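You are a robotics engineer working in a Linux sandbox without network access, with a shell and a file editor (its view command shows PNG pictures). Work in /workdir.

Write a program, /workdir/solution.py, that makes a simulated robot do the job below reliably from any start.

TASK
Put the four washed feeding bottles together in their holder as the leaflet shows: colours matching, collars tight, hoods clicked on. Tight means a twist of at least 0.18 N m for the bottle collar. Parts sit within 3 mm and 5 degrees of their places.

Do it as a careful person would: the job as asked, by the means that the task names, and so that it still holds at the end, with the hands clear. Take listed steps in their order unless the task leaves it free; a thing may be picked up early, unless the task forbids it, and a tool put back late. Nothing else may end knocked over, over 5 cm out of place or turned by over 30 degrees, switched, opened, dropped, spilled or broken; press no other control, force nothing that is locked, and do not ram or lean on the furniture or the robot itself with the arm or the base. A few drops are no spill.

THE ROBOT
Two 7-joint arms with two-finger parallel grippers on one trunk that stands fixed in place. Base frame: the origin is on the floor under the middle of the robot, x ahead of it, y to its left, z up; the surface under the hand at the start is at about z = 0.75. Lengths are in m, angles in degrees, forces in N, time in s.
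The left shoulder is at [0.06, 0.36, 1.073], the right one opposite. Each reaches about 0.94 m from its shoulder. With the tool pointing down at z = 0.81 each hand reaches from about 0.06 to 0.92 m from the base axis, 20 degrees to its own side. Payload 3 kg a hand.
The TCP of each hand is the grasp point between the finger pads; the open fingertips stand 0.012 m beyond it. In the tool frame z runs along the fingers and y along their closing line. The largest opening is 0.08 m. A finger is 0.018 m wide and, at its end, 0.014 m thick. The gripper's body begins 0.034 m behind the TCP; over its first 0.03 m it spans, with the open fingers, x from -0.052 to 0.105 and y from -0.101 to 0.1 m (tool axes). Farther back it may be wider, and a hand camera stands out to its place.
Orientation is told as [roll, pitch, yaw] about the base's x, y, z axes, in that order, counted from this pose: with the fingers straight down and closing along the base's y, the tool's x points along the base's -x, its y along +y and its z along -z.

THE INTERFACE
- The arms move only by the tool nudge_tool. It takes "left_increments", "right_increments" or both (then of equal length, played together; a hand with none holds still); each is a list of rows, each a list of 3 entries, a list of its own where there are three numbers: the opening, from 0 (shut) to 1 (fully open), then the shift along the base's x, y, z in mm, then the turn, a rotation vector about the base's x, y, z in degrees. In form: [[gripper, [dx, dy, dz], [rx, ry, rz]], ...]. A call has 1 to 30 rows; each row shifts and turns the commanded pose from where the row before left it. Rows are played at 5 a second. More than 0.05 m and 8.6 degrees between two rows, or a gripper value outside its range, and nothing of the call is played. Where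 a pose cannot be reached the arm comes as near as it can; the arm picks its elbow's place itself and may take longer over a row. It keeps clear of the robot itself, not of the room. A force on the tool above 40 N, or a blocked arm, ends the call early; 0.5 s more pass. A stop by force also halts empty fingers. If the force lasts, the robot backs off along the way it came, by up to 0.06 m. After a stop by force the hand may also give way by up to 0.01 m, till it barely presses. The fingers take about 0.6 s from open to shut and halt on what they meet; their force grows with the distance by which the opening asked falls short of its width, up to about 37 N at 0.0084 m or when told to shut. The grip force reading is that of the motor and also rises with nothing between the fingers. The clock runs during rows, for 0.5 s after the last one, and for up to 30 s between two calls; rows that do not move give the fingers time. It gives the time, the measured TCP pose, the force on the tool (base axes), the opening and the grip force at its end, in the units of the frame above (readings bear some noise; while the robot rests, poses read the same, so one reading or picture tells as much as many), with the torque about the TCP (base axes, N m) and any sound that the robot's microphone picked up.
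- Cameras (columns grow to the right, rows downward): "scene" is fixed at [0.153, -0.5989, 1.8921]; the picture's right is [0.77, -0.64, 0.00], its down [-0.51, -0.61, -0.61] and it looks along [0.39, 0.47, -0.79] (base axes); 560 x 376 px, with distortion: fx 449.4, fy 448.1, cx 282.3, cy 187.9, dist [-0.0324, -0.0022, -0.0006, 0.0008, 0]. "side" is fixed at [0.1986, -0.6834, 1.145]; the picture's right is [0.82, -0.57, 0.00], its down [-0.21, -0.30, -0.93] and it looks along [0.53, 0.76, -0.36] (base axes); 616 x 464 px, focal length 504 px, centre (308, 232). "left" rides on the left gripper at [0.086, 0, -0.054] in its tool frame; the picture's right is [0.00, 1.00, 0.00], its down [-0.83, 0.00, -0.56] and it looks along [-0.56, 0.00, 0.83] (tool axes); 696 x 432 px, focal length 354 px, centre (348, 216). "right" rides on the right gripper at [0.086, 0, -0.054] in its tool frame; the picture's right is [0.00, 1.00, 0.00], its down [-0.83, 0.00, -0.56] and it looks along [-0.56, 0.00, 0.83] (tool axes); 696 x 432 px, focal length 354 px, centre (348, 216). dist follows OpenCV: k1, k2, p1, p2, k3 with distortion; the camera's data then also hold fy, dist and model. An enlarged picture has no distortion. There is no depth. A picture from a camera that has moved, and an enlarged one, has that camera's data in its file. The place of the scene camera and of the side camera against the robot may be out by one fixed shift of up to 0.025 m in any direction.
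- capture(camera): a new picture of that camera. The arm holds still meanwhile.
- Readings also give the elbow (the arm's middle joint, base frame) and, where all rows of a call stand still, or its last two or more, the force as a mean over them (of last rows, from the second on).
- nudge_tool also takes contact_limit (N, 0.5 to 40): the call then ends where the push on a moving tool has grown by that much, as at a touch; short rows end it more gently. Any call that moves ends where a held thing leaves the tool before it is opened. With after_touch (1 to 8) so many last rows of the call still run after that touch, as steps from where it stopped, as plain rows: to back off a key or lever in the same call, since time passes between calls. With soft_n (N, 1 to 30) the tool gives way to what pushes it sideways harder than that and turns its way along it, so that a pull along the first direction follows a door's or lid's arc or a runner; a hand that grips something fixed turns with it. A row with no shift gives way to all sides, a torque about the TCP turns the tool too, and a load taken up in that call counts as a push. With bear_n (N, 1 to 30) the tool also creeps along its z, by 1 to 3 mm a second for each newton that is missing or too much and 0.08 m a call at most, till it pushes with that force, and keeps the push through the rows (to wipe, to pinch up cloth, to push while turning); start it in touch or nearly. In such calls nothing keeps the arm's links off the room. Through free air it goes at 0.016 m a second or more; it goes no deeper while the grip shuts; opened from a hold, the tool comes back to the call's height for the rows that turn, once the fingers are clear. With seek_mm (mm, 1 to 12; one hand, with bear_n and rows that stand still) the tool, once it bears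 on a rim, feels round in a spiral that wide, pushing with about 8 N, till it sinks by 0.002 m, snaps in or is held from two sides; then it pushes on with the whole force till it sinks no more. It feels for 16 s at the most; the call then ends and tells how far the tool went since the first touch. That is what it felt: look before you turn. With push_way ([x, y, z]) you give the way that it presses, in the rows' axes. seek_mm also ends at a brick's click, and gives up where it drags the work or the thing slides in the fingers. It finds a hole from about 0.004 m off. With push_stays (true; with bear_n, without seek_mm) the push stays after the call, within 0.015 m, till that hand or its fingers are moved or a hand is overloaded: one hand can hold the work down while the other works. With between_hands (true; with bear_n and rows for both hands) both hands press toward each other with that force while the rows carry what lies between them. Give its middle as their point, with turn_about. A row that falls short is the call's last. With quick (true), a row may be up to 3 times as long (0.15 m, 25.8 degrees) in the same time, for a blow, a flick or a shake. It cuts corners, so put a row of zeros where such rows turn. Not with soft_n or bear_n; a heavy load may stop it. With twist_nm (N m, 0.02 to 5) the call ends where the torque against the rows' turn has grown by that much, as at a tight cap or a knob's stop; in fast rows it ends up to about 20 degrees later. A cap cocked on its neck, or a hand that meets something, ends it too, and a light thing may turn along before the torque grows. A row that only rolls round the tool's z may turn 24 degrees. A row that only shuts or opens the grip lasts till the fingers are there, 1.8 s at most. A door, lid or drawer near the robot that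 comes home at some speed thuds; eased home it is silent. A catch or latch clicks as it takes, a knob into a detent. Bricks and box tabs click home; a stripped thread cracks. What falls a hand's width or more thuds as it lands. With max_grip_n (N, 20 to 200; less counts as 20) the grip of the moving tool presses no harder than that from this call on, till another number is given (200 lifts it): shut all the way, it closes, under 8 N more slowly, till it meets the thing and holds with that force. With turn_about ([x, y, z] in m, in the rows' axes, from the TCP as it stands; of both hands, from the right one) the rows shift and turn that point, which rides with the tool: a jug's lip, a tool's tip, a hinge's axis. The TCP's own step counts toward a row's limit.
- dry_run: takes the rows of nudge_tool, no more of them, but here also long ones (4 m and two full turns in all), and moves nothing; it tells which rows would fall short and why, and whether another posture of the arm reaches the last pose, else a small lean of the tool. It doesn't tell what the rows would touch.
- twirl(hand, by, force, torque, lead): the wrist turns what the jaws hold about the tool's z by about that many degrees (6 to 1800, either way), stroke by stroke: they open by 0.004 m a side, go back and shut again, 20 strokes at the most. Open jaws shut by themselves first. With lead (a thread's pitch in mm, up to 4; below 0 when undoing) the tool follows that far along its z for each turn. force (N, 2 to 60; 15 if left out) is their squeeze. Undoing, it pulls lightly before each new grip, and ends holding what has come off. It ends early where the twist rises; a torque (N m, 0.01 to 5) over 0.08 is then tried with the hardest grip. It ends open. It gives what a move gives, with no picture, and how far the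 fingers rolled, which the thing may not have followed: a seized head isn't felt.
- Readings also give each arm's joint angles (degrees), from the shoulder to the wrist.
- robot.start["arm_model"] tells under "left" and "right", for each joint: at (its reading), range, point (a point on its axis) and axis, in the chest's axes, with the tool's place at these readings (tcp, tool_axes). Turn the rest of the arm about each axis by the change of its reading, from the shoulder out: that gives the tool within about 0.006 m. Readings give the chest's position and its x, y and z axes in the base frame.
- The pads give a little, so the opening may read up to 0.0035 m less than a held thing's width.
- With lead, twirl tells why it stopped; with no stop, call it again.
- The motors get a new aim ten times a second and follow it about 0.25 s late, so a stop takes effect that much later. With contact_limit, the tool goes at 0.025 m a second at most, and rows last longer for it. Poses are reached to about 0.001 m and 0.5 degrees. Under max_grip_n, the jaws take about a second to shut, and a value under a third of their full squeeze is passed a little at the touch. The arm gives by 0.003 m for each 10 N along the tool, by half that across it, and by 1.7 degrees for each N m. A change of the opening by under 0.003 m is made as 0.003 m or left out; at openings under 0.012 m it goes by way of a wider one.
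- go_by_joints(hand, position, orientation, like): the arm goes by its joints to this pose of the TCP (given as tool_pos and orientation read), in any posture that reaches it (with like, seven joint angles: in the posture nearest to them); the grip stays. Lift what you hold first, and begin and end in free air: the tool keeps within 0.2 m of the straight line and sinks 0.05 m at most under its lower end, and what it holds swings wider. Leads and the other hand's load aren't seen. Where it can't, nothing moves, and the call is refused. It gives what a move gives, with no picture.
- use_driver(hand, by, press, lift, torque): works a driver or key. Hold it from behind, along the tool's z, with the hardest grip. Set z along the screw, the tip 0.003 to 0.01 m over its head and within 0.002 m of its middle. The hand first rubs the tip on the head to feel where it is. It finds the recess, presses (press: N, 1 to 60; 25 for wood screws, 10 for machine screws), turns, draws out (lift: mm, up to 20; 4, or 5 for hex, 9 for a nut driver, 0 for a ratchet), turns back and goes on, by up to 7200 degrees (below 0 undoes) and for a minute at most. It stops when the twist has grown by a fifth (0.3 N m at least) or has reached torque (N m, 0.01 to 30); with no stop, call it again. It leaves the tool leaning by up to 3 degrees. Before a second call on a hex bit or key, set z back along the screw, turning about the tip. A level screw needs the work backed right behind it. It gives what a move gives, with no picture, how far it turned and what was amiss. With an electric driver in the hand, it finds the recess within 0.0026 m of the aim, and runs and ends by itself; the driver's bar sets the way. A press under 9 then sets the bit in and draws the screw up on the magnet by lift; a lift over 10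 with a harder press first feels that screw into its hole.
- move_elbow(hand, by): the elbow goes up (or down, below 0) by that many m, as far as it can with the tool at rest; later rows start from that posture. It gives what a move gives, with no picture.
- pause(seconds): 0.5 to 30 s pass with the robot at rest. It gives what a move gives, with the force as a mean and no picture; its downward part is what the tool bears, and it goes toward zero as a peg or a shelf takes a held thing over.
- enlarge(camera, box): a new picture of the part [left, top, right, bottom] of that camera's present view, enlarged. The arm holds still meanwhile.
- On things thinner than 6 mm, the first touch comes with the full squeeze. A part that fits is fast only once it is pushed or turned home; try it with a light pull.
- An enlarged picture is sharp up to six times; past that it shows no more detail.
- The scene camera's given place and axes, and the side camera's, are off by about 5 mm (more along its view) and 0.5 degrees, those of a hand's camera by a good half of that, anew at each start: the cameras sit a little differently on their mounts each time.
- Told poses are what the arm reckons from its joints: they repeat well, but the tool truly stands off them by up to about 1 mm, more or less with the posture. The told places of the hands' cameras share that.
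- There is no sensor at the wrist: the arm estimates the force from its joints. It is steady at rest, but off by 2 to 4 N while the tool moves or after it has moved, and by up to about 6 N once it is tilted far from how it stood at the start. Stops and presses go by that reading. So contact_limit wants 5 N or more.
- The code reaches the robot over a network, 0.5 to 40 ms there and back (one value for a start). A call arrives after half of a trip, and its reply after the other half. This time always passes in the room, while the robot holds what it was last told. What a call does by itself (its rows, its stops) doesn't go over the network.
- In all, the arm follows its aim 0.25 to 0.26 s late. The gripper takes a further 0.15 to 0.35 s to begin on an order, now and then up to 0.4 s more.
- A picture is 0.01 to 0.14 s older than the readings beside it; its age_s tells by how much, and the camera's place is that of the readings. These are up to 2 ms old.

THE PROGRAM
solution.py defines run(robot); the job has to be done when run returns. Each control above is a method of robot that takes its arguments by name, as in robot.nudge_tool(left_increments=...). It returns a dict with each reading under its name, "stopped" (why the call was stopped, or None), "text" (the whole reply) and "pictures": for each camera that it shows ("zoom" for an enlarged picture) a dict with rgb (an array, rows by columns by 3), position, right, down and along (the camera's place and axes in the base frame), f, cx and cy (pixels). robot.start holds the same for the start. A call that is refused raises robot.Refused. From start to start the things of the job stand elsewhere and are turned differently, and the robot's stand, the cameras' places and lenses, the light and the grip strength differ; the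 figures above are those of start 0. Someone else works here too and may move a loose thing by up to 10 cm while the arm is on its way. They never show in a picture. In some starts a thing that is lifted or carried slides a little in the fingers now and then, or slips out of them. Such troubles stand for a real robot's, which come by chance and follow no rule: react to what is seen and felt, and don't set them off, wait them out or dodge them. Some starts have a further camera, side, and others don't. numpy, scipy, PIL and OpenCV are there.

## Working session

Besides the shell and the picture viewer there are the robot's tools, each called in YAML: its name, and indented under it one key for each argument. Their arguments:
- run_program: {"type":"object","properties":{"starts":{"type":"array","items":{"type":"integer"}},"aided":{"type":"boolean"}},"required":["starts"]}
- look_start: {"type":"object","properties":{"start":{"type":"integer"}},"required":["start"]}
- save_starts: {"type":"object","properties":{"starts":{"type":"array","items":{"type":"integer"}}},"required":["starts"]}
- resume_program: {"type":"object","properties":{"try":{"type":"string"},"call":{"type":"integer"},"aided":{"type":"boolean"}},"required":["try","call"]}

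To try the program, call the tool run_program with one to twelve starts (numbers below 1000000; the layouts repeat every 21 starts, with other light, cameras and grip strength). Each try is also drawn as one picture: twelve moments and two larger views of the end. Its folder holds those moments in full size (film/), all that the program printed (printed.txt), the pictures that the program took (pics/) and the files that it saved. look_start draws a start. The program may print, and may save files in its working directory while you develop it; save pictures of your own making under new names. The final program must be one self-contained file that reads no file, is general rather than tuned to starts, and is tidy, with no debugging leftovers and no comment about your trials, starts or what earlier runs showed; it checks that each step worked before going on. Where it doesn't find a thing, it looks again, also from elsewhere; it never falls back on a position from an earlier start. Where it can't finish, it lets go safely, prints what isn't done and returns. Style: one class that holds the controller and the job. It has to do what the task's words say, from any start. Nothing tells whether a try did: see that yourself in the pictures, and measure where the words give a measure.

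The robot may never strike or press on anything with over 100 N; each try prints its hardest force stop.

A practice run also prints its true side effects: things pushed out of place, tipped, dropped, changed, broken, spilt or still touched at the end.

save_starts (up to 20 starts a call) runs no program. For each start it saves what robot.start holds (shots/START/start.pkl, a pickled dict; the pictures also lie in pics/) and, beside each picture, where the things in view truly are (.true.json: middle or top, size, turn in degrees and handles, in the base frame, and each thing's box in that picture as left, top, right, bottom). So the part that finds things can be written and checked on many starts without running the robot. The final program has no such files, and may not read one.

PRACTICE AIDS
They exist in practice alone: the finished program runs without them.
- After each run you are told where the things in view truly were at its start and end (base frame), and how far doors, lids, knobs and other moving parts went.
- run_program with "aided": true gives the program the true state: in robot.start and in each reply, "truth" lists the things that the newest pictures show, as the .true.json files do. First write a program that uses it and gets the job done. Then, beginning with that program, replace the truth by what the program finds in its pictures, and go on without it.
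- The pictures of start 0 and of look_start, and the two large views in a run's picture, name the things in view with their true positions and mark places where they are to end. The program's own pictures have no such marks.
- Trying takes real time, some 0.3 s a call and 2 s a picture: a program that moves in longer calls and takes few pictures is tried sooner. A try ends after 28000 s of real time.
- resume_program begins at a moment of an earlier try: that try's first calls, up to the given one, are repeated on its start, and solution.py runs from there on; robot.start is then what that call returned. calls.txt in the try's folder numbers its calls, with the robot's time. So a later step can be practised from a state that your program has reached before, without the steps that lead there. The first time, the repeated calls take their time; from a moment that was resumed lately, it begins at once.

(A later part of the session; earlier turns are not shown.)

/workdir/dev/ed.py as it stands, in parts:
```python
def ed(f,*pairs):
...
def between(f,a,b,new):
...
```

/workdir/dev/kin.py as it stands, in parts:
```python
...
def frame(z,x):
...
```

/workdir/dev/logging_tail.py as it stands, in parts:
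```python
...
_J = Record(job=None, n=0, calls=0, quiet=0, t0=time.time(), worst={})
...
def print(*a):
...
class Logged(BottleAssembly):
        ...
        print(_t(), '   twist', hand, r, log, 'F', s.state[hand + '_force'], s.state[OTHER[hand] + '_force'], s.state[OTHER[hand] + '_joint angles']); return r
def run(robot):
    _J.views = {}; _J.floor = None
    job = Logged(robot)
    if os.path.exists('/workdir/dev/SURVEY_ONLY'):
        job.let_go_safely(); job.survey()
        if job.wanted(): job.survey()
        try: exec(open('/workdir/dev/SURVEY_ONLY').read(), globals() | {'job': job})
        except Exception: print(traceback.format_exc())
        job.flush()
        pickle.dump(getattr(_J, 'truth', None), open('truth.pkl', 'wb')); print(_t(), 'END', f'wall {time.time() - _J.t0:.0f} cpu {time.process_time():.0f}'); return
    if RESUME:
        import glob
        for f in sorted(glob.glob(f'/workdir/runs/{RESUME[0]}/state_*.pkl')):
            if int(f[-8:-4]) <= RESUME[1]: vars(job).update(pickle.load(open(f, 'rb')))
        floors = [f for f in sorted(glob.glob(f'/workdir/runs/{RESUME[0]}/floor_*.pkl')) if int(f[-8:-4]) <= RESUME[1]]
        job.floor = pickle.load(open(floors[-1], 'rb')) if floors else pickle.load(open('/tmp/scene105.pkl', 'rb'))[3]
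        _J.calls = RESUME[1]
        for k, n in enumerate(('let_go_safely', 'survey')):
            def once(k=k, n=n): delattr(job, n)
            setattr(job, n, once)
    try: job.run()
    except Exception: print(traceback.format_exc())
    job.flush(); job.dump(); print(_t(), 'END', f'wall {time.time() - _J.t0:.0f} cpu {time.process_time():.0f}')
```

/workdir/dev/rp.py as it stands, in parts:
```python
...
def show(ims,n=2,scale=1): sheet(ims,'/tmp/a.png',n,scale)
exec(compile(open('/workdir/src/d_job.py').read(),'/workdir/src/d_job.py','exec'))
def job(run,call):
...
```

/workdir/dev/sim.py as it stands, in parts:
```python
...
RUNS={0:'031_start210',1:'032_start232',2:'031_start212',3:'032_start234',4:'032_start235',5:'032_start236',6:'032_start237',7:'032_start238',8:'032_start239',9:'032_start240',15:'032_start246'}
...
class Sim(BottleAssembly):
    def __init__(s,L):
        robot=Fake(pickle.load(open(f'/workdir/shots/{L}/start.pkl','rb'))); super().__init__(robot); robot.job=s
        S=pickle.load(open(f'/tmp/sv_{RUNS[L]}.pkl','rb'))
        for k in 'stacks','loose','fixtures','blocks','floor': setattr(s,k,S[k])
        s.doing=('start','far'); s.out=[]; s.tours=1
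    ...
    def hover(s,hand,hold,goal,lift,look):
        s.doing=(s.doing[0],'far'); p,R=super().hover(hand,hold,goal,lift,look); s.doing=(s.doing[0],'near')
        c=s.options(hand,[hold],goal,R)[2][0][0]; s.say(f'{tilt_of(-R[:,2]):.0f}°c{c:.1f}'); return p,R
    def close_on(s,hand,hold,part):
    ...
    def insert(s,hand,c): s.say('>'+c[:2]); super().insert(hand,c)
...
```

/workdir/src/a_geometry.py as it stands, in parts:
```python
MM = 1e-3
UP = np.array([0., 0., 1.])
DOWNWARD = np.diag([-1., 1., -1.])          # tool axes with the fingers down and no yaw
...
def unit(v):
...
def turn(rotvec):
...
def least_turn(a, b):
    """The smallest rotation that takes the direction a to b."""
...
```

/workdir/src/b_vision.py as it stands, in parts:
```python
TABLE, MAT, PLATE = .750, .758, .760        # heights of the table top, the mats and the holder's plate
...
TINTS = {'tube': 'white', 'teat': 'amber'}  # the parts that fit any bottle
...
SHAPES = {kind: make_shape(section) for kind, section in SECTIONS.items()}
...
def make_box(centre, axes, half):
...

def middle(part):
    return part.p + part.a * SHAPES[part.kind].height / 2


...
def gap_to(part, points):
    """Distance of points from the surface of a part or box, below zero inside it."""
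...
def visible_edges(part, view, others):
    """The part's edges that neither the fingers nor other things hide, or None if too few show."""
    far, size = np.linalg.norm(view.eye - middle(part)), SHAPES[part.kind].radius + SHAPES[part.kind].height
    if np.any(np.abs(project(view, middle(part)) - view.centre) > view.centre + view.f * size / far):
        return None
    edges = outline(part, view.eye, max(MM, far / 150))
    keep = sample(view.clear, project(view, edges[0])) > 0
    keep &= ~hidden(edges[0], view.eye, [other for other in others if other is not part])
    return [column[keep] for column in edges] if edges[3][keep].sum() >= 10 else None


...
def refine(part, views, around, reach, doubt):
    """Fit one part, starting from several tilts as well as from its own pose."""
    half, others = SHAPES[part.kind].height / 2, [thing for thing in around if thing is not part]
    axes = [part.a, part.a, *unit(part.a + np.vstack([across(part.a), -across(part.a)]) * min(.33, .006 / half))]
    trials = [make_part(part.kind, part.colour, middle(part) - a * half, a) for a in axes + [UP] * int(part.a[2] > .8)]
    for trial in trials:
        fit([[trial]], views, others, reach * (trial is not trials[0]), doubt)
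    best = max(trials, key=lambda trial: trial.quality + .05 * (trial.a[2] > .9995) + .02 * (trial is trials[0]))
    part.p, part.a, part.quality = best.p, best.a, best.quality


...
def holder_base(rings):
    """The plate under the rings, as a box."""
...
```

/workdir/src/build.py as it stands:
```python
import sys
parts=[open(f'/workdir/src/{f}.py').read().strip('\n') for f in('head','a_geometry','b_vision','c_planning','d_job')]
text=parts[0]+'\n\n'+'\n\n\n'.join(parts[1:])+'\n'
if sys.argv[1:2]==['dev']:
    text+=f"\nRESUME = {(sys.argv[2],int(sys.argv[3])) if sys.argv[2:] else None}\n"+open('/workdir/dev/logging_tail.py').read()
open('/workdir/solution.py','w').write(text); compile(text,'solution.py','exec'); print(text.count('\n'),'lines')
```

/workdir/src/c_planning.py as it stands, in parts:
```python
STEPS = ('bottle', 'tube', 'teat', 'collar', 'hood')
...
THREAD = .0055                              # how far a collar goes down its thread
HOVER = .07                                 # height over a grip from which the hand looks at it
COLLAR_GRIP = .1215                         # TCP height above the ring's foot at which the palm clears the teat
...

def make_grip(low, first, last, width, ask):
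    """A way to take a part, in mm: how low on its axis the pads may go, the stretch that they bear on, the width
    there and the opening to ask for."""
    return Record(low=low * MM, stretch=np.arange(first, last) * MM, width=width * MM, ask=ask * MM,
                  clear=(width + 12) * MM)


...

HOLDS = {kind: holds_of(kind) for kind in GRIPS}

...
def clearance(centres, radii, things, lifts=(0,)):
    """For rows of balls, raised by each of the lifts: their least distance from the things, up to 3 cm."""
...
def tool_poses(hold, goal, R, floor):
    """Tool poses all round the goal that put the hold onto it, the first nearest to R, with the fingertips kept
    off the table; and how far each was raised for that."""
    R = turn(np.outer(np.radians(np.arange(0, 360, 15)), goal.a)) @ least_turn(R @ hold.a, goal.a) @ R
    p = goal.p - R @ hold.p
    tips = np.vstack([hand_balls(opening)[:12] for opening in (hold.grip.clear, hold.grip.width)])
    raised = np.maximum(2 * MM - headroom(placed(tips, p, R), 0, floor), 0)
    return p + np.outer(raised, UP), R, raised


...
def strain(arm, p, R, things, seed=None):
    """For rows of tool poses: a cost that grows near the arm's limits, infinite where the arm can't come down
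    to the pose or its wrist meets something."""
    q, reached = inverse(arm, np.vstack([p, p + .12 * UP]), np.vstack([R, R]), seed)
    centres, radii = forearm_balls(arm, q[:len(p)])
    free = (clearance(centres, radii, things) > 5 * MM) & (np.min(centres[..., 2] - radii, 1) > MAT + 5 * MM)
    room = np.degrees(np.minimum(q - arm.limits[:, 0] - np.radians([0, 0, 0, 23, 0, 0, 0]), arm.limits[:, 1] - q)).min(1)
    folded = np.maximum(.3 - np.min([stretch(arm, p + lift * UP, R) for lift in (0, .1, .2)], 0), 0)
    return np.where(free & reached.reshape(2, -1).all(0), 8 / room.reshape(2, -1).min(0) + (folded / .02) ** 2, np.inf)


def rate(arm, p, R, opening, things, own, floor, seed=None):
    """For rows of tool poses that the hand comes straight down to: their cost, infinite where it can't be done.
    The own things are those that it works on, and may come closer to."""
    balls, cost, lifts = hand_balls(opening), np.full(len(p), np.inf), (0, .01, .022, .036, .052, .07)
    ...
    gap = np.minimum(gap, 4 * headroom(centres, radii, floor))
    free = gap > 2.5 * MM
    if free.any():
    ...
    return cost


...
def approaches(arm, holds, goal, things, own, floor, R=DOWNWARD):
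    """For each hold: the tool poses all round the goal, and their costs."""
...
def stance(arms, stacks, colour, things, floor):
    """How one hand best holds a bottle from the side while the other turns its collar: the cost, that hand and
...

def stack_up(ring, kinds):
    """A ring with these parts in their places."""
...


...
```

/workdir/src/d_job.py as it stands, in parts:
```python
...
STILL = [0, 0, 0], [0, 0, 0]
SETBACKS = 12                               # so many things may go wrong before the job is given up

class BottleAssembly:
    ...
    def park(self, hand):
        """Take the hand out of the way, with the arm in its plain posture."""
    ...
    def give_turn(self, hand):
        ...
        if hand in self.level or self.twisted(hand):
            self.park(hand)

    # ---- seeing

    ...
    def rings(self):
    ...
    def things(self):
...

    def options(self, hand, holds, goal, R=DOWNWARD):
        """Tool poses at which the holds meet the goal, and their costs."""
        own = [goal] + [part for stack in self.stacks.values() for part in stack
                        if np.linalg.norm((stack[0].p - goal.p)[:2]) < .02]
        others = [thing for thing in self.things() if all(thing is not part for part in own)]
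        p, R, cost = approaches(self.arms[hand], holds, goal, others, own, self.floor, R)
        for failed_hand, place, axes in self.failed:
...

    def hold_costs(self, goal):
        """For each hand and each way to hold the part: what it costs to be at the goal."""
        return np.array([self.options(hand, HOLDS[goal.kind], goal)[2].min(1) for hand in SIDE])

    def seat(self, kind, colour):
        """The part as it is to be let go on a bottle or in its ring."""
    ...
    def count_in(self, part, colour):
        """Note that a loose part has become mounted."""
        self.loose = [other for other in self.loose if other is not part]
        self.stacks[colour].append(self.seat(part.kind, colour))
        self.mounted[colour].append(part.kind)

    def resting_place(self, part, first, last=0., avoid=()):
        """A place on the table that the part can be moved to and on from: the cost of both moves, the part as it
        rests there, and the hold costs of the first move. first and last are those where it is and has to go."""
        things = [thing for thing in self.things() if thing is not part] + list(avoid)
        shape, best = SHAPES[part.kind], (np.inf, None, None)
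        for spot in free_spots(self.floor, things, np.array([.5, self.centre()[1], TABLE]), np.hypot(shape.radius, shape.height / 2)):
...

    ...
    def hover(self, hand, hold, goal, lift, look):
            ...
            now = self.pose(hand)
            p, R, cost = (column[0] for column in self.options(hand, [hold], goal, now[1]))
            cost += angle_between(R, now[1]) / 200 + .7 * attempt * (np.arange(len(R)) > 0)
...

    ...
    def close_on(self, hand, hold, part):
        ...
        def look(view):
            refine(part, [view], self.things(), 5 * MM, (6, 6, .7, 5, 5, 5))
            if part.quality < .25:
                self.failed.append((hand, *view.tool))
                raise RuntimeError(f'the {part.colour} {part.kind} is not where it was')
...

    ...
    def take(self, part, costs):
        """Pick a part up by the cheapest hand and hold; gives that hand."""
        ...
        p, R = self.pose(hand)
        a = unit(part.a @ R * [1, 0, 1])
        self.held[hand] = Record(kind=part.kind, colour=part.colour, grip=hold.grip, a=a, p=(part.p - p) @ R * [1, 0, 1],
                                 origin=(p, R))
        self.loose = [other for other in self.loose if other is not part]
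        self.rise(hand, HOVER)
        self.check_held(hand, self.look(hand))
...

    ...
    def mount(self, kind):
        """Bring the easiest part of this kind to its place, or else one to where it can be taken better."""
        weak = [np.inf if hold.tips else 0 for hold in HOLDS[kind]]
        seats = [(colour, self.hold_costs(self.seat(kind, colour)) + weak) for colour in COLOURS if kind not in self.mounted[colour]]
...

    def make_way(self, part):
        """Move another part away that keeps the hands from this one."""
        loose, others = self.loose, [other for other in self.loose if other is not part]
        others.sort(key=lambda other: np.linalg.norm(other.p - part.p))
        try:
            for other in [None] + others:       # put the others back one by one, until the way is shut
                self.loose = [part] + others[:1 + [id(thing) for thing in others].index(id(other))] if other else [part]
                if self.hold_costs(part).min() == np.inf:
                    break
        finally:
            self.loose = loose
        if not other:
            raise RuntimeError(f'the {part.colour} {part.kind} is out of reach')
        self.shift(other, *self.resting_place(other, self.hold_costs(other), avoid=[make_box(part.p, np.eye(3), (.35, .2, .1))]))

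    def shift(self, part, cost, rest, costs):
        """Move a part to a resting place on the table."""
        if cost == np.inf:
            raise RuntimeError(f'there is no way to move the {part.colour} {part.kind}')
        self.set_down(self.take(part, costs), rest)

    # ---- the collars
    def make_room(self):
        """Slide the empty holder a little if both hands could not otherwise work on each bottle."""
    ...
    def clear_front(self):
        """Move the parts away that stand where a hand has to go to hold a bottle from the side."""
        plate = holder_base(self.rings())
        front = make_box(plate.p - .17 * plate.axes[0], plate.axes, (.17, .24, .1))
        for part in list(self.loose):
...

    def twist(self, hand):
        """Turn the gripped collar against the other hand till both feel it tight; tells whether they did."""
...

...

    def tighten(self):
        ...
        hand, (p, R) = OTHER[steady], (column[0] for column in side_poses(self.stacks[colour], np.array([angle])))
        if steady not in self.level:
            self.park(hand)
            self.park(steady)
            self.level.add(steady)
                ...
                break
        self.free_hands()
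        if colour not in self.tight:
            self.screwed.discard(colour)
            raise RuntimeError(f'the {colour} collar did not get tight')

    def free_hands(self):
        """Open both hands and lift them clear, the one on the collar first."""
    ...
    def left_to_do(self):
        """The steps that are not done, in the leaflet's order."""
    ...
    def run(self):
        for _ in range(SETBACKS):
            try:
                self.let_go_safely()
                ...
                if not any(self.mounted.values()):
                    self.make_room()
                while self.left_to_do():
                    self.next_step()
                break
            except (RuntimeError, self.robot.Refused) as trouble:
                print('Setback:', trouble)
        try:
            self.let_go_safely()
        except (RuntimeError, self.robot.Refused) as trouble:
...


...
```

```bash
cd /workdir && cat dev/ed.py dev/rp.py py && cat > /tmp/e1.py <<'EOF'
from ed import *
C='/workdir/src/c_planning.py'; D='/workdir/src/d_job.py'; B='/workdir/src/b_vision.py'
between(C,'def make_grip(','HOLDS = {kind','''def make_grip(low, first, last, width, ask, skew=0):
    """A way to take a part, in mm: how low on its axis the pads may go, the stretch that they bear on, the width
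    there and the opening to ask for. With a skew (degrees) the closing pads swing the part into line."""
    return Record(low=low * MM, stretch=np.arange(first, last) * MM, width=width * MM, ask=ask * MM,
                  clear=(width + 12 + 2 * abs(skew)) * MM, skew=np.radians(skew))


GRIPS = {'ring': [make_grip(5, 0, 24, 58.6, 0)],
         'bottle': [make_grip(low, 10, 87, 50, 0) for low in (74, 24)],
         'tube': [make_grip(71, 69, 81, 15, 0), make_grip(28, 0, 60, 8, 0),
                  *[make_grip(0, 0, 60, 8, 0, skew) for skew in (0, 24, -24)]],
         'teat': [make_grip(4.6, 3, 17, 25, 21.5)],
         'collar': [make_grip(2.5, 0, 13, 49.2, 0)],
         'hood': [make_grip(8, 0, 27, 48.6, 46.5)]}


def holds_of(kind):
    """The ways in which a part may sit between the pads: its base point and axis in the tool frame.
    A makeshift hold serves only to move the part to where it can be taken better."""
    holds = []
    for grip in GRIPS[kind]:
        for slant in np.radians([-90, -75, 75, 90] if grip.skew else np.arange(-135, 136, 15)):
            a = np.array([np.sin(slant), 0, -np.cos(slant)])
            p = -a * (grip.low + MM * (12 * abs(a[2]) + 9 * abs(a[0])))
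            swung = turn(grip.skew * UP) @ a
            holds.append(Record(kind=kind, grip=grip, a=swung, p=p + FLANGE * (a - swung), makeshift=grip.low == 0))
            if kind in ('collar', 'hood') and -.8 < a[2] < -.6:      # by the pads' corners, for a part at arm's length
                holds.append(Record(kind=kind, grip=grip, a=a, p=p + 6.5 * MM * unit(UP - a[2] * a), makeshift=True))
    return holds


''')
ed(C,"HOVER = .07 ","FLANGE = .067                               # height of a vent tube's flange, on which it pivots when it lies\nHOVER = .07 ",
'''    R = turn(np.outer(np.radians(np.arange(0, 360, 15)), goal.a)) @ least_turn(R @ hold.a, goal.a) @ R
''','''    lying, now = abs(goal.a[2]) < .5, R @ hold.a
    R = turn(lying * (np.arctan2(goal.a[1], goal.a[0]) - np.arctan2(now[1], now[0])) * UP) @ R
    angles = np.radians(np.r_[0:12, -12:0] * (4 if lying else 15))
    R = turn(np.outer(angles, goal.a)) @ least_turn(R @ hold.a, goal.a) @ R
''',
'''def stack_up(ring''','''def work_room(rings):
    """The space round the holder and in front of it that the hands need, as a box."""
    plate = holder_base(rings)
    return make_box(plate.p - .12 * plate.axes[0], plate.axes, (.22, .22, .1))


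def stack_up(ring''')
ed(B,'''def middle(part):''','''def without(things, parts):
    return [thing for thing in things if all(thing is not part for part in parts)]


def middle(part):''',
"[other for other in others if other is not part])\n","without(others, [part]))\n",
"[thing for thing in around if thing is not part]\n    axes","without(around, [part])\n    axes")
ed(D,'''    def options(self, hand, holds, goal, R=DOWNWARD):
        """Tool poses at which the holds meet the goal, and their costs."""''','''    def options(self, hand, holds, goal, things, R=DOWNWARD):
        """Tool poses among these things at which the holds meet the goal, and their costs."""''',
'''        others = [thing for thing in self.things() if all(thing is not part for part in own)]
        p, R, cost = approaches(self.arms[hand], holds, goal, others, own, self.floor, R)''','''        p, R, cost = approaches(self.arms[hand], holds, goal, without(things, own), own, self.floor, R)''',
'''    def hold_costs(self, goal):''','''    def hold_costs(self, goal, things=None):''',
"self.options(hand, HOLDS[goal.kind], goal)[2]","self.options(hand, HOLDS[goal.kind], goal, things or self.things())[2]",
"self.options(hand, [hold], goal, now[1]))","self.options(hand, [hold], goal, self.things(), now[1] if attempt else DOWNWARD))",
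'''        self.loose = [other for other in self.loose if other is not part]
        self.stacks[colour].append''','''        self.loose = without(self.loose, [part])
        self.stacks[colour].append''',
"        things = [thing for thing in self.things() if thing is not part] + list(avoid)\n","        things = without(self.things(), [part]) + list(avoid)\n",
'''        a = unit(part.a @ R * [1, 0, 1])
        self.held[hand] = Record(kind=part.kind, colour=part.colour, grip=hold.grip, a=a, p=(part.p - p) @ R * [1, 0, 1],
                                 origin=(p, R))
        self.loose = [other for other in self.loose if other is not part]
''','''        a, centre = unit(part.a @ R * [1, 0, 1]), (middle(part) - p) @ R * [1, 0, 1]
        self.held[hand] = Record(kind=part.kind, colour=part.colour, grip=hold.grip, origin=(p, R), a=a,
                                 p=centre - a * SHAPES[part.kind].height / 2)
        self.loose = without(self.loose, [part])
''',
"np.inf if hold.tips else 0","np.inf if hold.makeshift else 0",
"if part.quality < .25:\n                self.failed","if part.quality < .3:\n                self.failed")
between(D,'    def make_way(self','    def shift(self','''    def make_way(self, part):
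        """Move another part away that keeps the hands from this one."""
        nearest = sorted(self.loose, key=lambda other: np.linalg.norm(other.p - part.p))
        other = next(other for k, other in enumerate(nearest)
                     if self.hold_costs(part, without(self.things(), nearest[k + 1:])).min() == np.inf)
        if other is part:
            raise RuntimeError(f'the {part.colour} {part.kind} is out of reach')
        self.put_aside(other, make_box(part.p, np.eye(3), (.35, .2, .1)))

    def clear_holder(self):
        """Move the parts away from the holder that could no longer be taken once the bottles stand in it."""
        for part in [part for part in self.loose if part.kind != 'bottle' and gap_to(work_room(self.rings()), part.p) < .05]:
            stacks = sum([stack_up(ring, STEPS[:STEPS.index(part.kind) + 1]) for ring in self.rings()], [])
            if self.hold_costs(part, self.fixtures + stacks).min() > self.hold_costs(part).min() + 8:
                self.put_aside(part)

    def put_aside(self, part, *avoid):
        """Move a part out of the hands' way."""
        self.shift(part, *self.resting_place(part, self.hold_costs(part), avoid=[work_room(self.rings()), *avoid]))

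''')
between(D,'''        plate = holder_base(self.rings())
        front =''','    def twist(self','''        for part in [part for part in self.loose if gap_to(work_room(self.rings()), part.p) < .05]:
            if any(stance(self.arms, self.stacks, colour, self.fixtures + [part], self.floor)[0] >
                   stance(self.arms, self.stacks, colour, self.fixtures, self.floor)[0] + 1
                   for colour in COLOURS if colour not in self.tight):
                self.put_aside(part)

''')
ed(D,'''        if steady not in self.level:
            self.park(hand)
            self.park(steady)''','''        self.park(hand)
        if steady not in self.level:
            self.park(steady)''',
'''        for _ in range(SETBACKS):
            try:''','''        setbacks = []
        while setbacks.count(self.left_to_do()) < SETBACKS:
            try:''',
'''                    self.make_room()
''','''                    self.make_room()
                    self.clear_holder()
''',
'''                print('Setback:', trouble)
''','''                print('Setback:', trouble)
                setbacks.append(self.left_to_do())
''',
"SETBACKS = 12                               # so many things may go wrong before the job is given up","SETBACKS = 6                                # so often one step may go wrong before the job is given up")
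ed('/workdir/dev/sim.py',"hold.tips","hold.makeshift","s.options(hand,[hold],goal,R)","s.options(hand,[hold],goal,s.things(),R)","f'/tmp/sv_{RUNS[L]}.pkl'","f'/workdir/dev/sv/sv_{RUNS[L]}.pkl'")
EOF
./py /tmp/e1.py && rm dev/SURVEY_ONLY && python3 src/build.py dev && ./py dev/t6.py
```

```text
def ed(f,*pairs):
    p=f if f.startswith('/') else f'/workdir/src/{f}.py'; s=open(p).read()
    for a,b in zip(pairs[::2],pairs[1::2]):
        assert s.count(a)==1,(s.count(a),a); s=s.replace(a,b)
    open(p,'w').write(s)
def between(f,a,b,new):
    p=f if f.startswith('/') else f'/workdir/src/{f}.py'; s=open(p).read(); assert s.count(a)==1,(s.count(a),a)
    i=s.index(a); j=s.index(b,i+len(a)) if b else len(s); open(p,'w').write(s[:i]+new+s[j:])
import sys,os; os.environ['OMP_NUM_THREADS']=os.environ['OPENBLAS_NUM_THREADS']='1'
sys.path.insert(0,'/workdir/dev')
from vt import *
import json,copy
def state(run,call):
    S={}
    for f in sorted(glob.glob(f'/workdir/runs/{run}/state_*.pkl')):
        if int(f[-8:-4])<=call: S.update(pickle.load(open(f,'rb')))
    if 'floor' not in S:
        F=[f for f in sorted(glob.glob(f'/workdir/runs/{run}/floor_*.pkl')) if int(f[-8:-4])<=call]
        S['floor']=pickle.load(open(F[-1],'rb')) if F else pickle.load(open(f"/tmp/scene{105+int(run.split('start')[1])%21}.pkl",'rb'))[3]
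    return Record(**S)
def view(run,call,S=None):
    S=S or state(run,call); V=pickle.load(open(f'/workdir/runs/{run}/views.pkl','rb'))
    caps=[int(l.split()[0]) for l in open(f'/workdir/runs/{run}/calls.txt') if l.split()[-1]=='capture']
    pics=[f for f in sorted(glob.glob(f'/workdir/runs/{run}/pics/*.png'),key=lambda f:int(f.split('/')[-1].split('_')[0])) if not f.split('/')[-1].startswith('000')]
    f=pics[caps.index(call)-len(caps)]; P=json.load(open(f[:-3]+'json')); P['rgb']=cv2.imread(f)[...,::-1].copy()
    hand,tool,opening=V[call]; v=make_view(P,S.lenses[hand],tool,opening); v.hand=hand; return v
def things(S):
    R=[s[0] for s in S.stacks.values()]
    return S.loose+S.fixtures+sum(S.stacks.values(),[])+[holder_base(R)]
def nearest(S,p,kind=None): return min([x for x in S.loose if kind in(None,x.kind)],key=lambda x:np.linalg.norm(x.p[:2]-p[:2]))
def d(p): return f"{p.kind}/{p.colour} {(p.p / MM).round(1)} t{tilt_of(p.a):.1f} q{p.quality:.2f}"
def show(ims,n=2,scale=1): sheet(ims,'/tmp/a.png',n,scale)
exec(compile(open('/workdir/src/d_job.py').read(),'/workdir/src/d_job.py','exec'))
def job(run,call):
    j=BottleAssembly.__new__(BottleAssembly); vars(j).update(vars(state(run,call))); return j
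#!/bin/bash
export OMP_NUM_THREADS=1 OPENBLAS_NUM_THREADS=1 PYTHONPATH=$PYTHONPATH:/workdir/dev
rm -f /tmp/a.png; exec python3 "$@"
1899 lines
6 tube/white [542.6 141.8 756.5] t73.0 q0.51 [0.019 0.956 0.292] ['box[0.42 0.2  0.79]', 'box[0.5  0.2  0.79]', 'box[0.58 0.2  0.79]', 'box[0.66 0.2  0.79]'] [0.541 0.088 0.76 ]
 empty holder 4.977331650480256
    left low0.0 slant 90 tilt 17 gap 8.5 box[ 0.58 -0.02  0.76] own 5.0 fore 30 head 2.0 miss 0.0 raised 11.3 con 17 [ 28.  31.  -2. 126. -32.  31. -37.]
    left low0.0 slant 75 tilt 2 gap 8.1 box[ 0.58 -0.02  0.76] own 6.0 fore 15 head 2.0 miss 0.0 raised 11.7 con 9 [ 24.  29.  -0. 130.  -4.  22. -64.]
    left low0.0 slant 90 tilt 17 gap 7.5 box[ 0.58 -0.02  0.76] own 5.0 fore 30 head 2.0 miss 0.0 raised 11.3 con 17 [ 27.  32.  -1. 122. -20.  39. -47.]
    left low0.0 slant 90 tilt 17 gap 7.1 box[ 0.58 -0.02  0.76] own 6.0 fore 30 head 2.0 miss 0.0 raised 9.7 con 17 [ 28.  31.  -2. 124. -26.  35. -43.]
    left low0.0 slant -90 tilt 17 gap 4.0 ring[0.57 0.02 0.76] own 5.0 fore 30 head 2.0 miss 0.1 raised 11.3 con 17 [ 57.  35. -28. 127.  -2.  27. 105.]
    left low0.0 slant -75 tilt 2 gap 2.4 box[0.58 0.2  0.79] own 6.0 fore 15 head 2.0 miss 0.0 raised 11.7 con 9 [ 35.  30. -10. 130.   9.  22. 105.]
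 full inf
    left low0.07100000000000001 slant 45 tilt 39 gap -1.0 box[0.58 0.2  0.79] own -1.0 fore 20 head -0.2 miss 0.0 raised 5.0 con 5 [  4.  33.   2. 119.  38.  58. -97.]
    left low0.07100000000000001 slant -45 tilt 39 gap -1.0 box[0.58 0.2  0.79] own -1.0 fore 20 head -0.2 miss 0.0 raised 5.0 con 5 [  5.  33.   2. 119.  38.  58.  83.]
    left low0.07100000000000001 slant -45 tilt 37 gap -1.4 box[0.58 0.2  0.79] own -1.0 fore 20 head 2.0 miss 0.0 raised 3.9 con 6 [  5.  32.   2. 121.  39.  54.  80.]
    left low0.07100000000000001 slant 45 tilt 37 gap -1.4 box[0.58 0.2  0.79] own -1.0 fore 20 head 2.0 miss 0.0 raised 3.9 con 6 [   5.   32.    2.  121.   39.   54. -100.]
    left low0.07100000000000001 slant 45 tilt 35 gap -1.9 box[0.58 0.2  0.79] own 1.0 fore 20 head 2.0 miss 0.0 raised 2.7 con 8 [   5.   31.    2.  123.   41.   50. -104.]
    left low0.07100000000000001 slant -45 tilt 35 gap -1.9 box[0.58 0.2  0.79] own 1.0 fore 20 head 2.0 miss 0.0 raised 2.7 con 8 [  5.  31.   2. 123.  41.  50.  76.]
9 tube/white [724.3 252.  762.7] t77.8 q0.65 [ 0.62  -0.755  0.212] ['box[0.82 0.21 0.79]', 'box[0.74 0.2  0.79]', 'box[0.66 0.2  0.79]', 'box[0.58 0.19 0.79]'] [0.74  0.095 0.76 ]
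 empty holder 5.478841537711368
    left low0.0 slant 90 tilt 13 gap 7.4 box[0.66 0.2  0.79] own 4.0 fore 28 head 2.0 miss 0.0 raised 10.8 con 16 [ 6. 48.  2. 94. 19. 33. 97.]
    left low0.0 slant -90 tilt 13 gap 4.7 box[0.74 0.2  0.79] own 4.0 fore 28 head 2.0 miss 0.0 raised 10.8 con 16 [  6.  48.   2.  94.  18.  33. -83.]
    left low0.0 slant 90 tilt 15 gap 10.2 box[0.66 0.2  0.79] own 5.0 fore 30 head 2.0 miss 0.0 raised 13.2 con 0 [ 5. 49.  2. 91. 21. 39. 95.]
    left low0.0 slant 74 tilt 27 gap 15.8 box[0.82 0.21 0.79] own 27.0 fore 29 head 2.0 miss 0.0 raised 37.5 con 0 [ 4. 65.  1. 56. 15. 83. 99.]
    left low0.0 slant -74 tilt 31 gap 14.8 box[0.82 0.21 0.79] own 25.8 fore 30 head 2.0 miss 0.0 raised 41.0 con 0 [  4.  69.   1.  47.  16.  90. -82.]
    left low0.0 slant -90 tilt 23 gap 22.2 box[0.74 0.2  0.79] own 14.4 fore 30 head 2.0 miss 0.0 raised 26.7 con 0 [  3.  53.   2.  81.  25.  56. -89.]
 full 5.478841537711368
    left low0.0 slant 90 tilt 13 gap 7.4 box[0.66 0.2  0.79] own 4.0 fore 28 head 2.0 miss 0.0 raised 10.8 con 16 [ 6. 48.  2. 94. 19. 33. 97.]
    left low0.0 slant -90 tilt 13 gap 4.7 box[0.74 0.2  0.79] own 4.0 fore 28 head 2.0 miss 0.0 raised 10.8 con 16 [  6.  48.   2.  94.  18.  33. -83.]
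    left low0.0 slant 90 tilt 15 gap 10.2 box[0.66 0.2  0.79] own 5.0 fore 30 head 2.0 miss 0.0 raised 13.2 con 0 [ 5. 49.  2. 91. 21. 39. 95.]
    left low0.0 slant 74 tilt 27 gap 15.8 box[0.82 0.21 0.79] own 27.0 fore 29 head 2.0 miss 0.0 raised 37.5 con 0 [ 4. 65.  1. 56. 15. 83. 99.]
    left low0.0 slant -74 tilt 31 gap 14.8 box[0.82 0.21 0.79] own 25.8 fore 30 head 2.0 miss 0.0 raised 41.0 con 0 [  4.  69.   1.  47.  16.  90. -82.]
    left low0.0 slant -90 tilt 23 gap 22.2 box[0.74 0.2  0.79] own 14.4 fore 30 head 2.0 miss 0.0 raised 26.7 con 0 [  3.  53.   2.  81.  25.  56. -89.]
9 tube/white [885.8 223.4 754.3] t78.5 q0.56 [ 0.513 -0.835  0.2  ] ['box[0.82 0.21 0.79]', 'box[0.74 0.2  0.79]', 'box[0.66 0.2  0.79]', 'box[0.58 0.19 0.79]'] [0.74  0.095 0.76 ]
 empty holder inf
    left low0.028 slant -90 tilt 23 gap 2.2 box[0.82 0.21 0.79] own 2.0 fore 4 head 2.0 miss 0.0 raised 11.2 con 17 [ 12.  81.  -1.  38.  -8.  39. -39.]
    left low0.028 slant 90 tilt 23 gap 2.2 box[0.82 0.21 0.79] own 2.0 fore 4 head 2.0 miss 0.2 raised 11.2 con 17 [ 19.  82. -18.  38.  15.  40. 105.]
    left low0.028 slant -90 tilt 26 gap 2.1 box[0.82 0.21 0.79] own 1.0 fore 0 head 2.0 miss 0.0 raised 12.4 con 17 [ 13.  78.  -2.  45. -13.  33. -34.]
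    left low0.028 slant 90 tilt 26 gap 2.1 box[0.82 0.21 0.79] own 1.0 fore 0 head 2.0 miss 0.1 raised 12.4 con 17 [   6.   79.   13.   44.  -33.   36. -195.]
    left low0.0 slant -74 tilt 35 gap 6.2 box[0.82 0.21 0.79] own 23.8 fore 8 head 2.0 miss 0.0 raised 45.2 con 0 [ 17.  71.  -4.  52. -39.  43.  16.]
    left low0.0 slant -74 tilt 31 gap 6.1 box[0.82 0.21 0.79] own 25.8 fore 8 head 2.0 miss 0.0 raised 41.8 con 0 [ 16.  72.  -4.  50. -33.  45.  10.]
 full inf
    left low0.028 slant -90 tilt 23 gap 2.2 box[0.82 0.21 0.79] own 2.0 fore 4 head 2.0 miss 0.0 raised 11.2 con 17 [ 12.  81.  -1.  38.  -8.  39. -39.]
    left low0.028 slant 90 tilt 23 gap 2.2 box[0.82 0.21 0.79] own 2.0 fore 4 head 2.0 miss 0.2 raised 11.2 con 17 [ 19.  82. -18.  38.  15.  40. 105.]
    left low0.028 slant -90 tilt 26 gap 2.1 box[0.82 0.21 0.79] own 1.0 fore 0 head 2.0 miss 0.0 raised 12.4 con 17 [ 13.  78.  -2.  45. -13.  33. -34.]
    left low0.028 slant 90 tilt 26 gap 2.1 box[0.82 0.21 0.79] own 1.0 fore 0 head 2.0 miss 0.1 raised 12.4 con 17 [   6.   79.   13.   44.  -33.   36. -195.]
    left low0.0 slant -74 tilt 35 gap 6.2 box[0.82 0.21 0.79] own 23.8 fore 8 head 2.0 miss 0.0 raised 45.2 con 0 [ 17.  71.  -4.  52. -39.  43.  16.]
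    left low0.0 slant -74 tilt 31 gap 6.1 box[0.82 0.21 0.79] own 25.8 fore 8 head 2.0 miss 0.0 raised 41.8 con 0 [ 16.  72.  -4.  50. -33.  45.  10.]
```

```bash
cd /workdir && cat > /tmp/e2.py <<'EOF'
from ed import *
C='/workdir/src/c_planning.py'
ed(C,'''    free = (clearance(centres, radii, things) > 5 * MM) & (np.min(centres[..., 2] - radii, 1) > MAT + 5 * MM)
''','''    gap = np.minimum(clearance(centres, radii, things), np.min(centres[..., 2] - radii, 1) - MAT)
''',
'''    return np.where(free & reached.reshape(2, -1).all(0), 8 / room.reshape(2, -1).min(0) + (folded / .02) ** 2, np.inf)''',
'''    cost = 8 / room.reshape(2, -1).min(0) + (folded / .02) ** 2 + (6 * MM / np.maximum(gap, MM)) ** 2
    return np.where((gap > 2 * MM) & reached.reshape(2, -1).all(0), cost, np.inf)''',
"free = gap > 2.5 * MM","free = gap > 1.2 * MM")
ed('/workdir/dev/logging_tail.py','''def run(robot):
    _J.views = {}; _J.floor = None
    job = Logged(robot)
''','''class Short(Logged):
    def left_to_do(s): return [x for x in super().left_to_do() if x[1] == s.only]
    def mount(s, kind):
        last = s.hold_costs(s.seat(kind, s.only)) + [np.inf if hold.makeshift else 0 for hold in HOLDS[kind]]
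        part, first = min([(p, s.hold_costs(p)) for p in s.loose if p.kind == kind and p.colour == TINTS.get(kind, s.only)], key=lambda x: np.min(x[1] + last))
        if first.min() == np.inf: s.make_way(part)
        elif np.min(first + last) < 14: s.insert(s.take(part, first + last), s.only)
        else: s.shift(part, *s.resting_place(part, first, last))
    def tighten(s):
        rest = set(COLOURS) - {s.only}; s.tight |= rest
        try: super().tighten()
        finally: s.tight -= rest
    def clear_front(s):
        rest = set(COLOURS) - {s.only}; s.tight |= rest
        try: super().clear_front()
        finally: s.tight -= rest
def run(robot):
    global SETBACKS
    _J.views = {}; _J.floor = None; SETBACKS = 3
    job = Logged(robot)
    if os.path.exists('/workdir/dev/SHORT'):
        job = Short(robot); job.only = COLOURS[int(robot.start['right_tool_pos'][0] * 1e4) % 4]; print('ONLY', job.only, os.getcwd()); SETBACKS = 2
''')
EOF
./py /tmp/e2.py && python3 src/build.py dev && (./py dev/sim.py 9 > /tmp/sim9.txt 2>&1 & ./py dev/sim.py 6 > /tmp/sim6.txt 2>&1; wait; cat /tmp/sim9.txt /tmp/sim6.txt)
```

```text
1919 lines
L9 left 0 robot 1211s calls 605 cpu 128 | L:bl 0°c2.2 ROOM [  0. -20.] -0 
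  bottle | L:pi 0°c1.0 >pi 0°c1.1 | L:bl 0°c1.1 >bl 0°c1.1 | L:ye 15°c1.2 >ye 15°c1.3 | L:gr 15°c1.2 >gr 15°c2.2 
  tube | L:wh(78) J 34°c2.2 >bl 45°c2.7 | L:wh 0°c3.6 >pi 0°c1.5 | L:wh(78)* 13°c5.5 RELAY(0.55,-0.09) 12°c1.3 | L:wh(78) 33°c2.1 >ye 45°c2.8 | L:wh(78)* 23°c11.3 RELAY(0.59,0.08) 12°c1.1 | R:wh(78) 18°c1.7 >gr 60°c3.7 
  teat | R:am J 1°c1.4 >gr 0°c1.4 | R:am 1°c1.4 >ye 0°c1.5 | R:am 0°c1.5 >bl 0°c1.6 | R:am 9°c1.7 >pi 30°c2.0 
  collar | R:gr 0°c1.2 >gr 0°c1.1 | R:ye 6°c1.3 >ye 15°c1.2 | R:pi J 15°c1.2 >pi 15°c1.3 | R:bl J 14°c1.3 >bl 15°c1.2 
  tightening J | gr by left c1.8 J | ye by left c1.8 J J | bl by right c1.8 | pi by right c2.0 
  hood J | R:ye 1°c1.0 >ye 0°c1.1 | R:bl 2°c1.1 >bl 0°c1.2 | R:gr 15°c1.2 >gr 15°c1.2 | R:pi 6°c1.2 >pi 15°c1.6
  NOTES [('ring/blue', 'near', 'left', 'hand', 'ring', -2), ('tube/white', 'far', 'left', 'short', -82), ('tighten1', 'near', 'right', 'forearm', 'box1000', -20), ('tighten2', 'near', 'left', 'other arm', 'z1.0', 'z1.1', -14), ('tighten2', 'near', 'left', 'other arm', 'z1.1', 'z1.1', -13)]
L6 left 0 robot 1189s calls 590 cpu 88 | L:bl 0°c2.2 ROOM [ 10. -10.] -4 | L:wh(73)* 2°c5.5 RELAY(0.81,0.34) 5°c1.1 
  bottle | L:ye 0°c1.0 >ye 0°c1.0 | L:pi 0°c1.2 >pi 0°c1.1 | L:gr J 0°c1.2 >gr 0°c1.5 | L:bl 15°c1.5 >bl 15°c1.2 
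  tube | L:wh J 0°c1.4 >bl 0°c1.4 | L:wh(78) 33°c2.1 >pi 45°c2.7 | L:wh(77) 23°c2.3 >ye 60°c3.7 | R:wh(78) 49°c5.8 >gr 30°c2.5 
  teat | R:am J 1°c1.4 >bl 0°c1.4 | R:am 1°c1.5 >pi 0°c1.4 | R:am 15°c1.8 >ye 15°c1.5 | R:am 16°c1.9 >gr 15°c1.5 
  collar | R:bl 4°c1.1 >bl 15°c1.2 | R:pi J 11°c1.2 >pi 0°c1.1 | R:gr J 15°c1.2 >gr 15°c1.2 | R:ye 15°c1.8 >ye 15°c1.2 
  tightening J | pi by right c1.8 | bl by right c2.0 J J | gr by left c1.9 | ye by left c2.1 
  hood J | R:pi 1°c1.0 >pi 0°c1.1 | R:bl 0°c1.1 >bl 0°c1.0 | R:ye 1°c1.2 >ye 0°c1.1 | R:gr 0°c1.2 >gr 0°c1.1
  NOTES [('tighten2', 'near', 'right', 'other arm', 'z1.0', 'z1.1', -14), ('tighten2', 'near', 'right', 'other arm', 'z1.1', 'z1.1', -12)]
```

```bash
cd /workdir && cat > /tmp/e3.py <<'EOF'
from ed import *
D='/workdir/src/d_job.py'
ed(D,'''        self.park(hand)
        if steady not in self.level:
            self.park(steady)''','''        if steady not in self.level:
            self.park(hand)
            self.park(steady)''',
'''        self.free_hands()
        if colour not in self.tight:''','''        self.free_hands()
        self.park(hand)
        if colour not in self.tight:''')
EOF
./py /tmp/e3.py && python3 src/build.py dev && touch dev/SHORT && (nohup nice -n 19 ./py dev/sim.py 0 1 2 3 4 5 7 8 10 11 12 13 14 15 16 17 18 19 20 > /tmp/simall.txt 2>&1 &)
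```

```text
1920 lines
```

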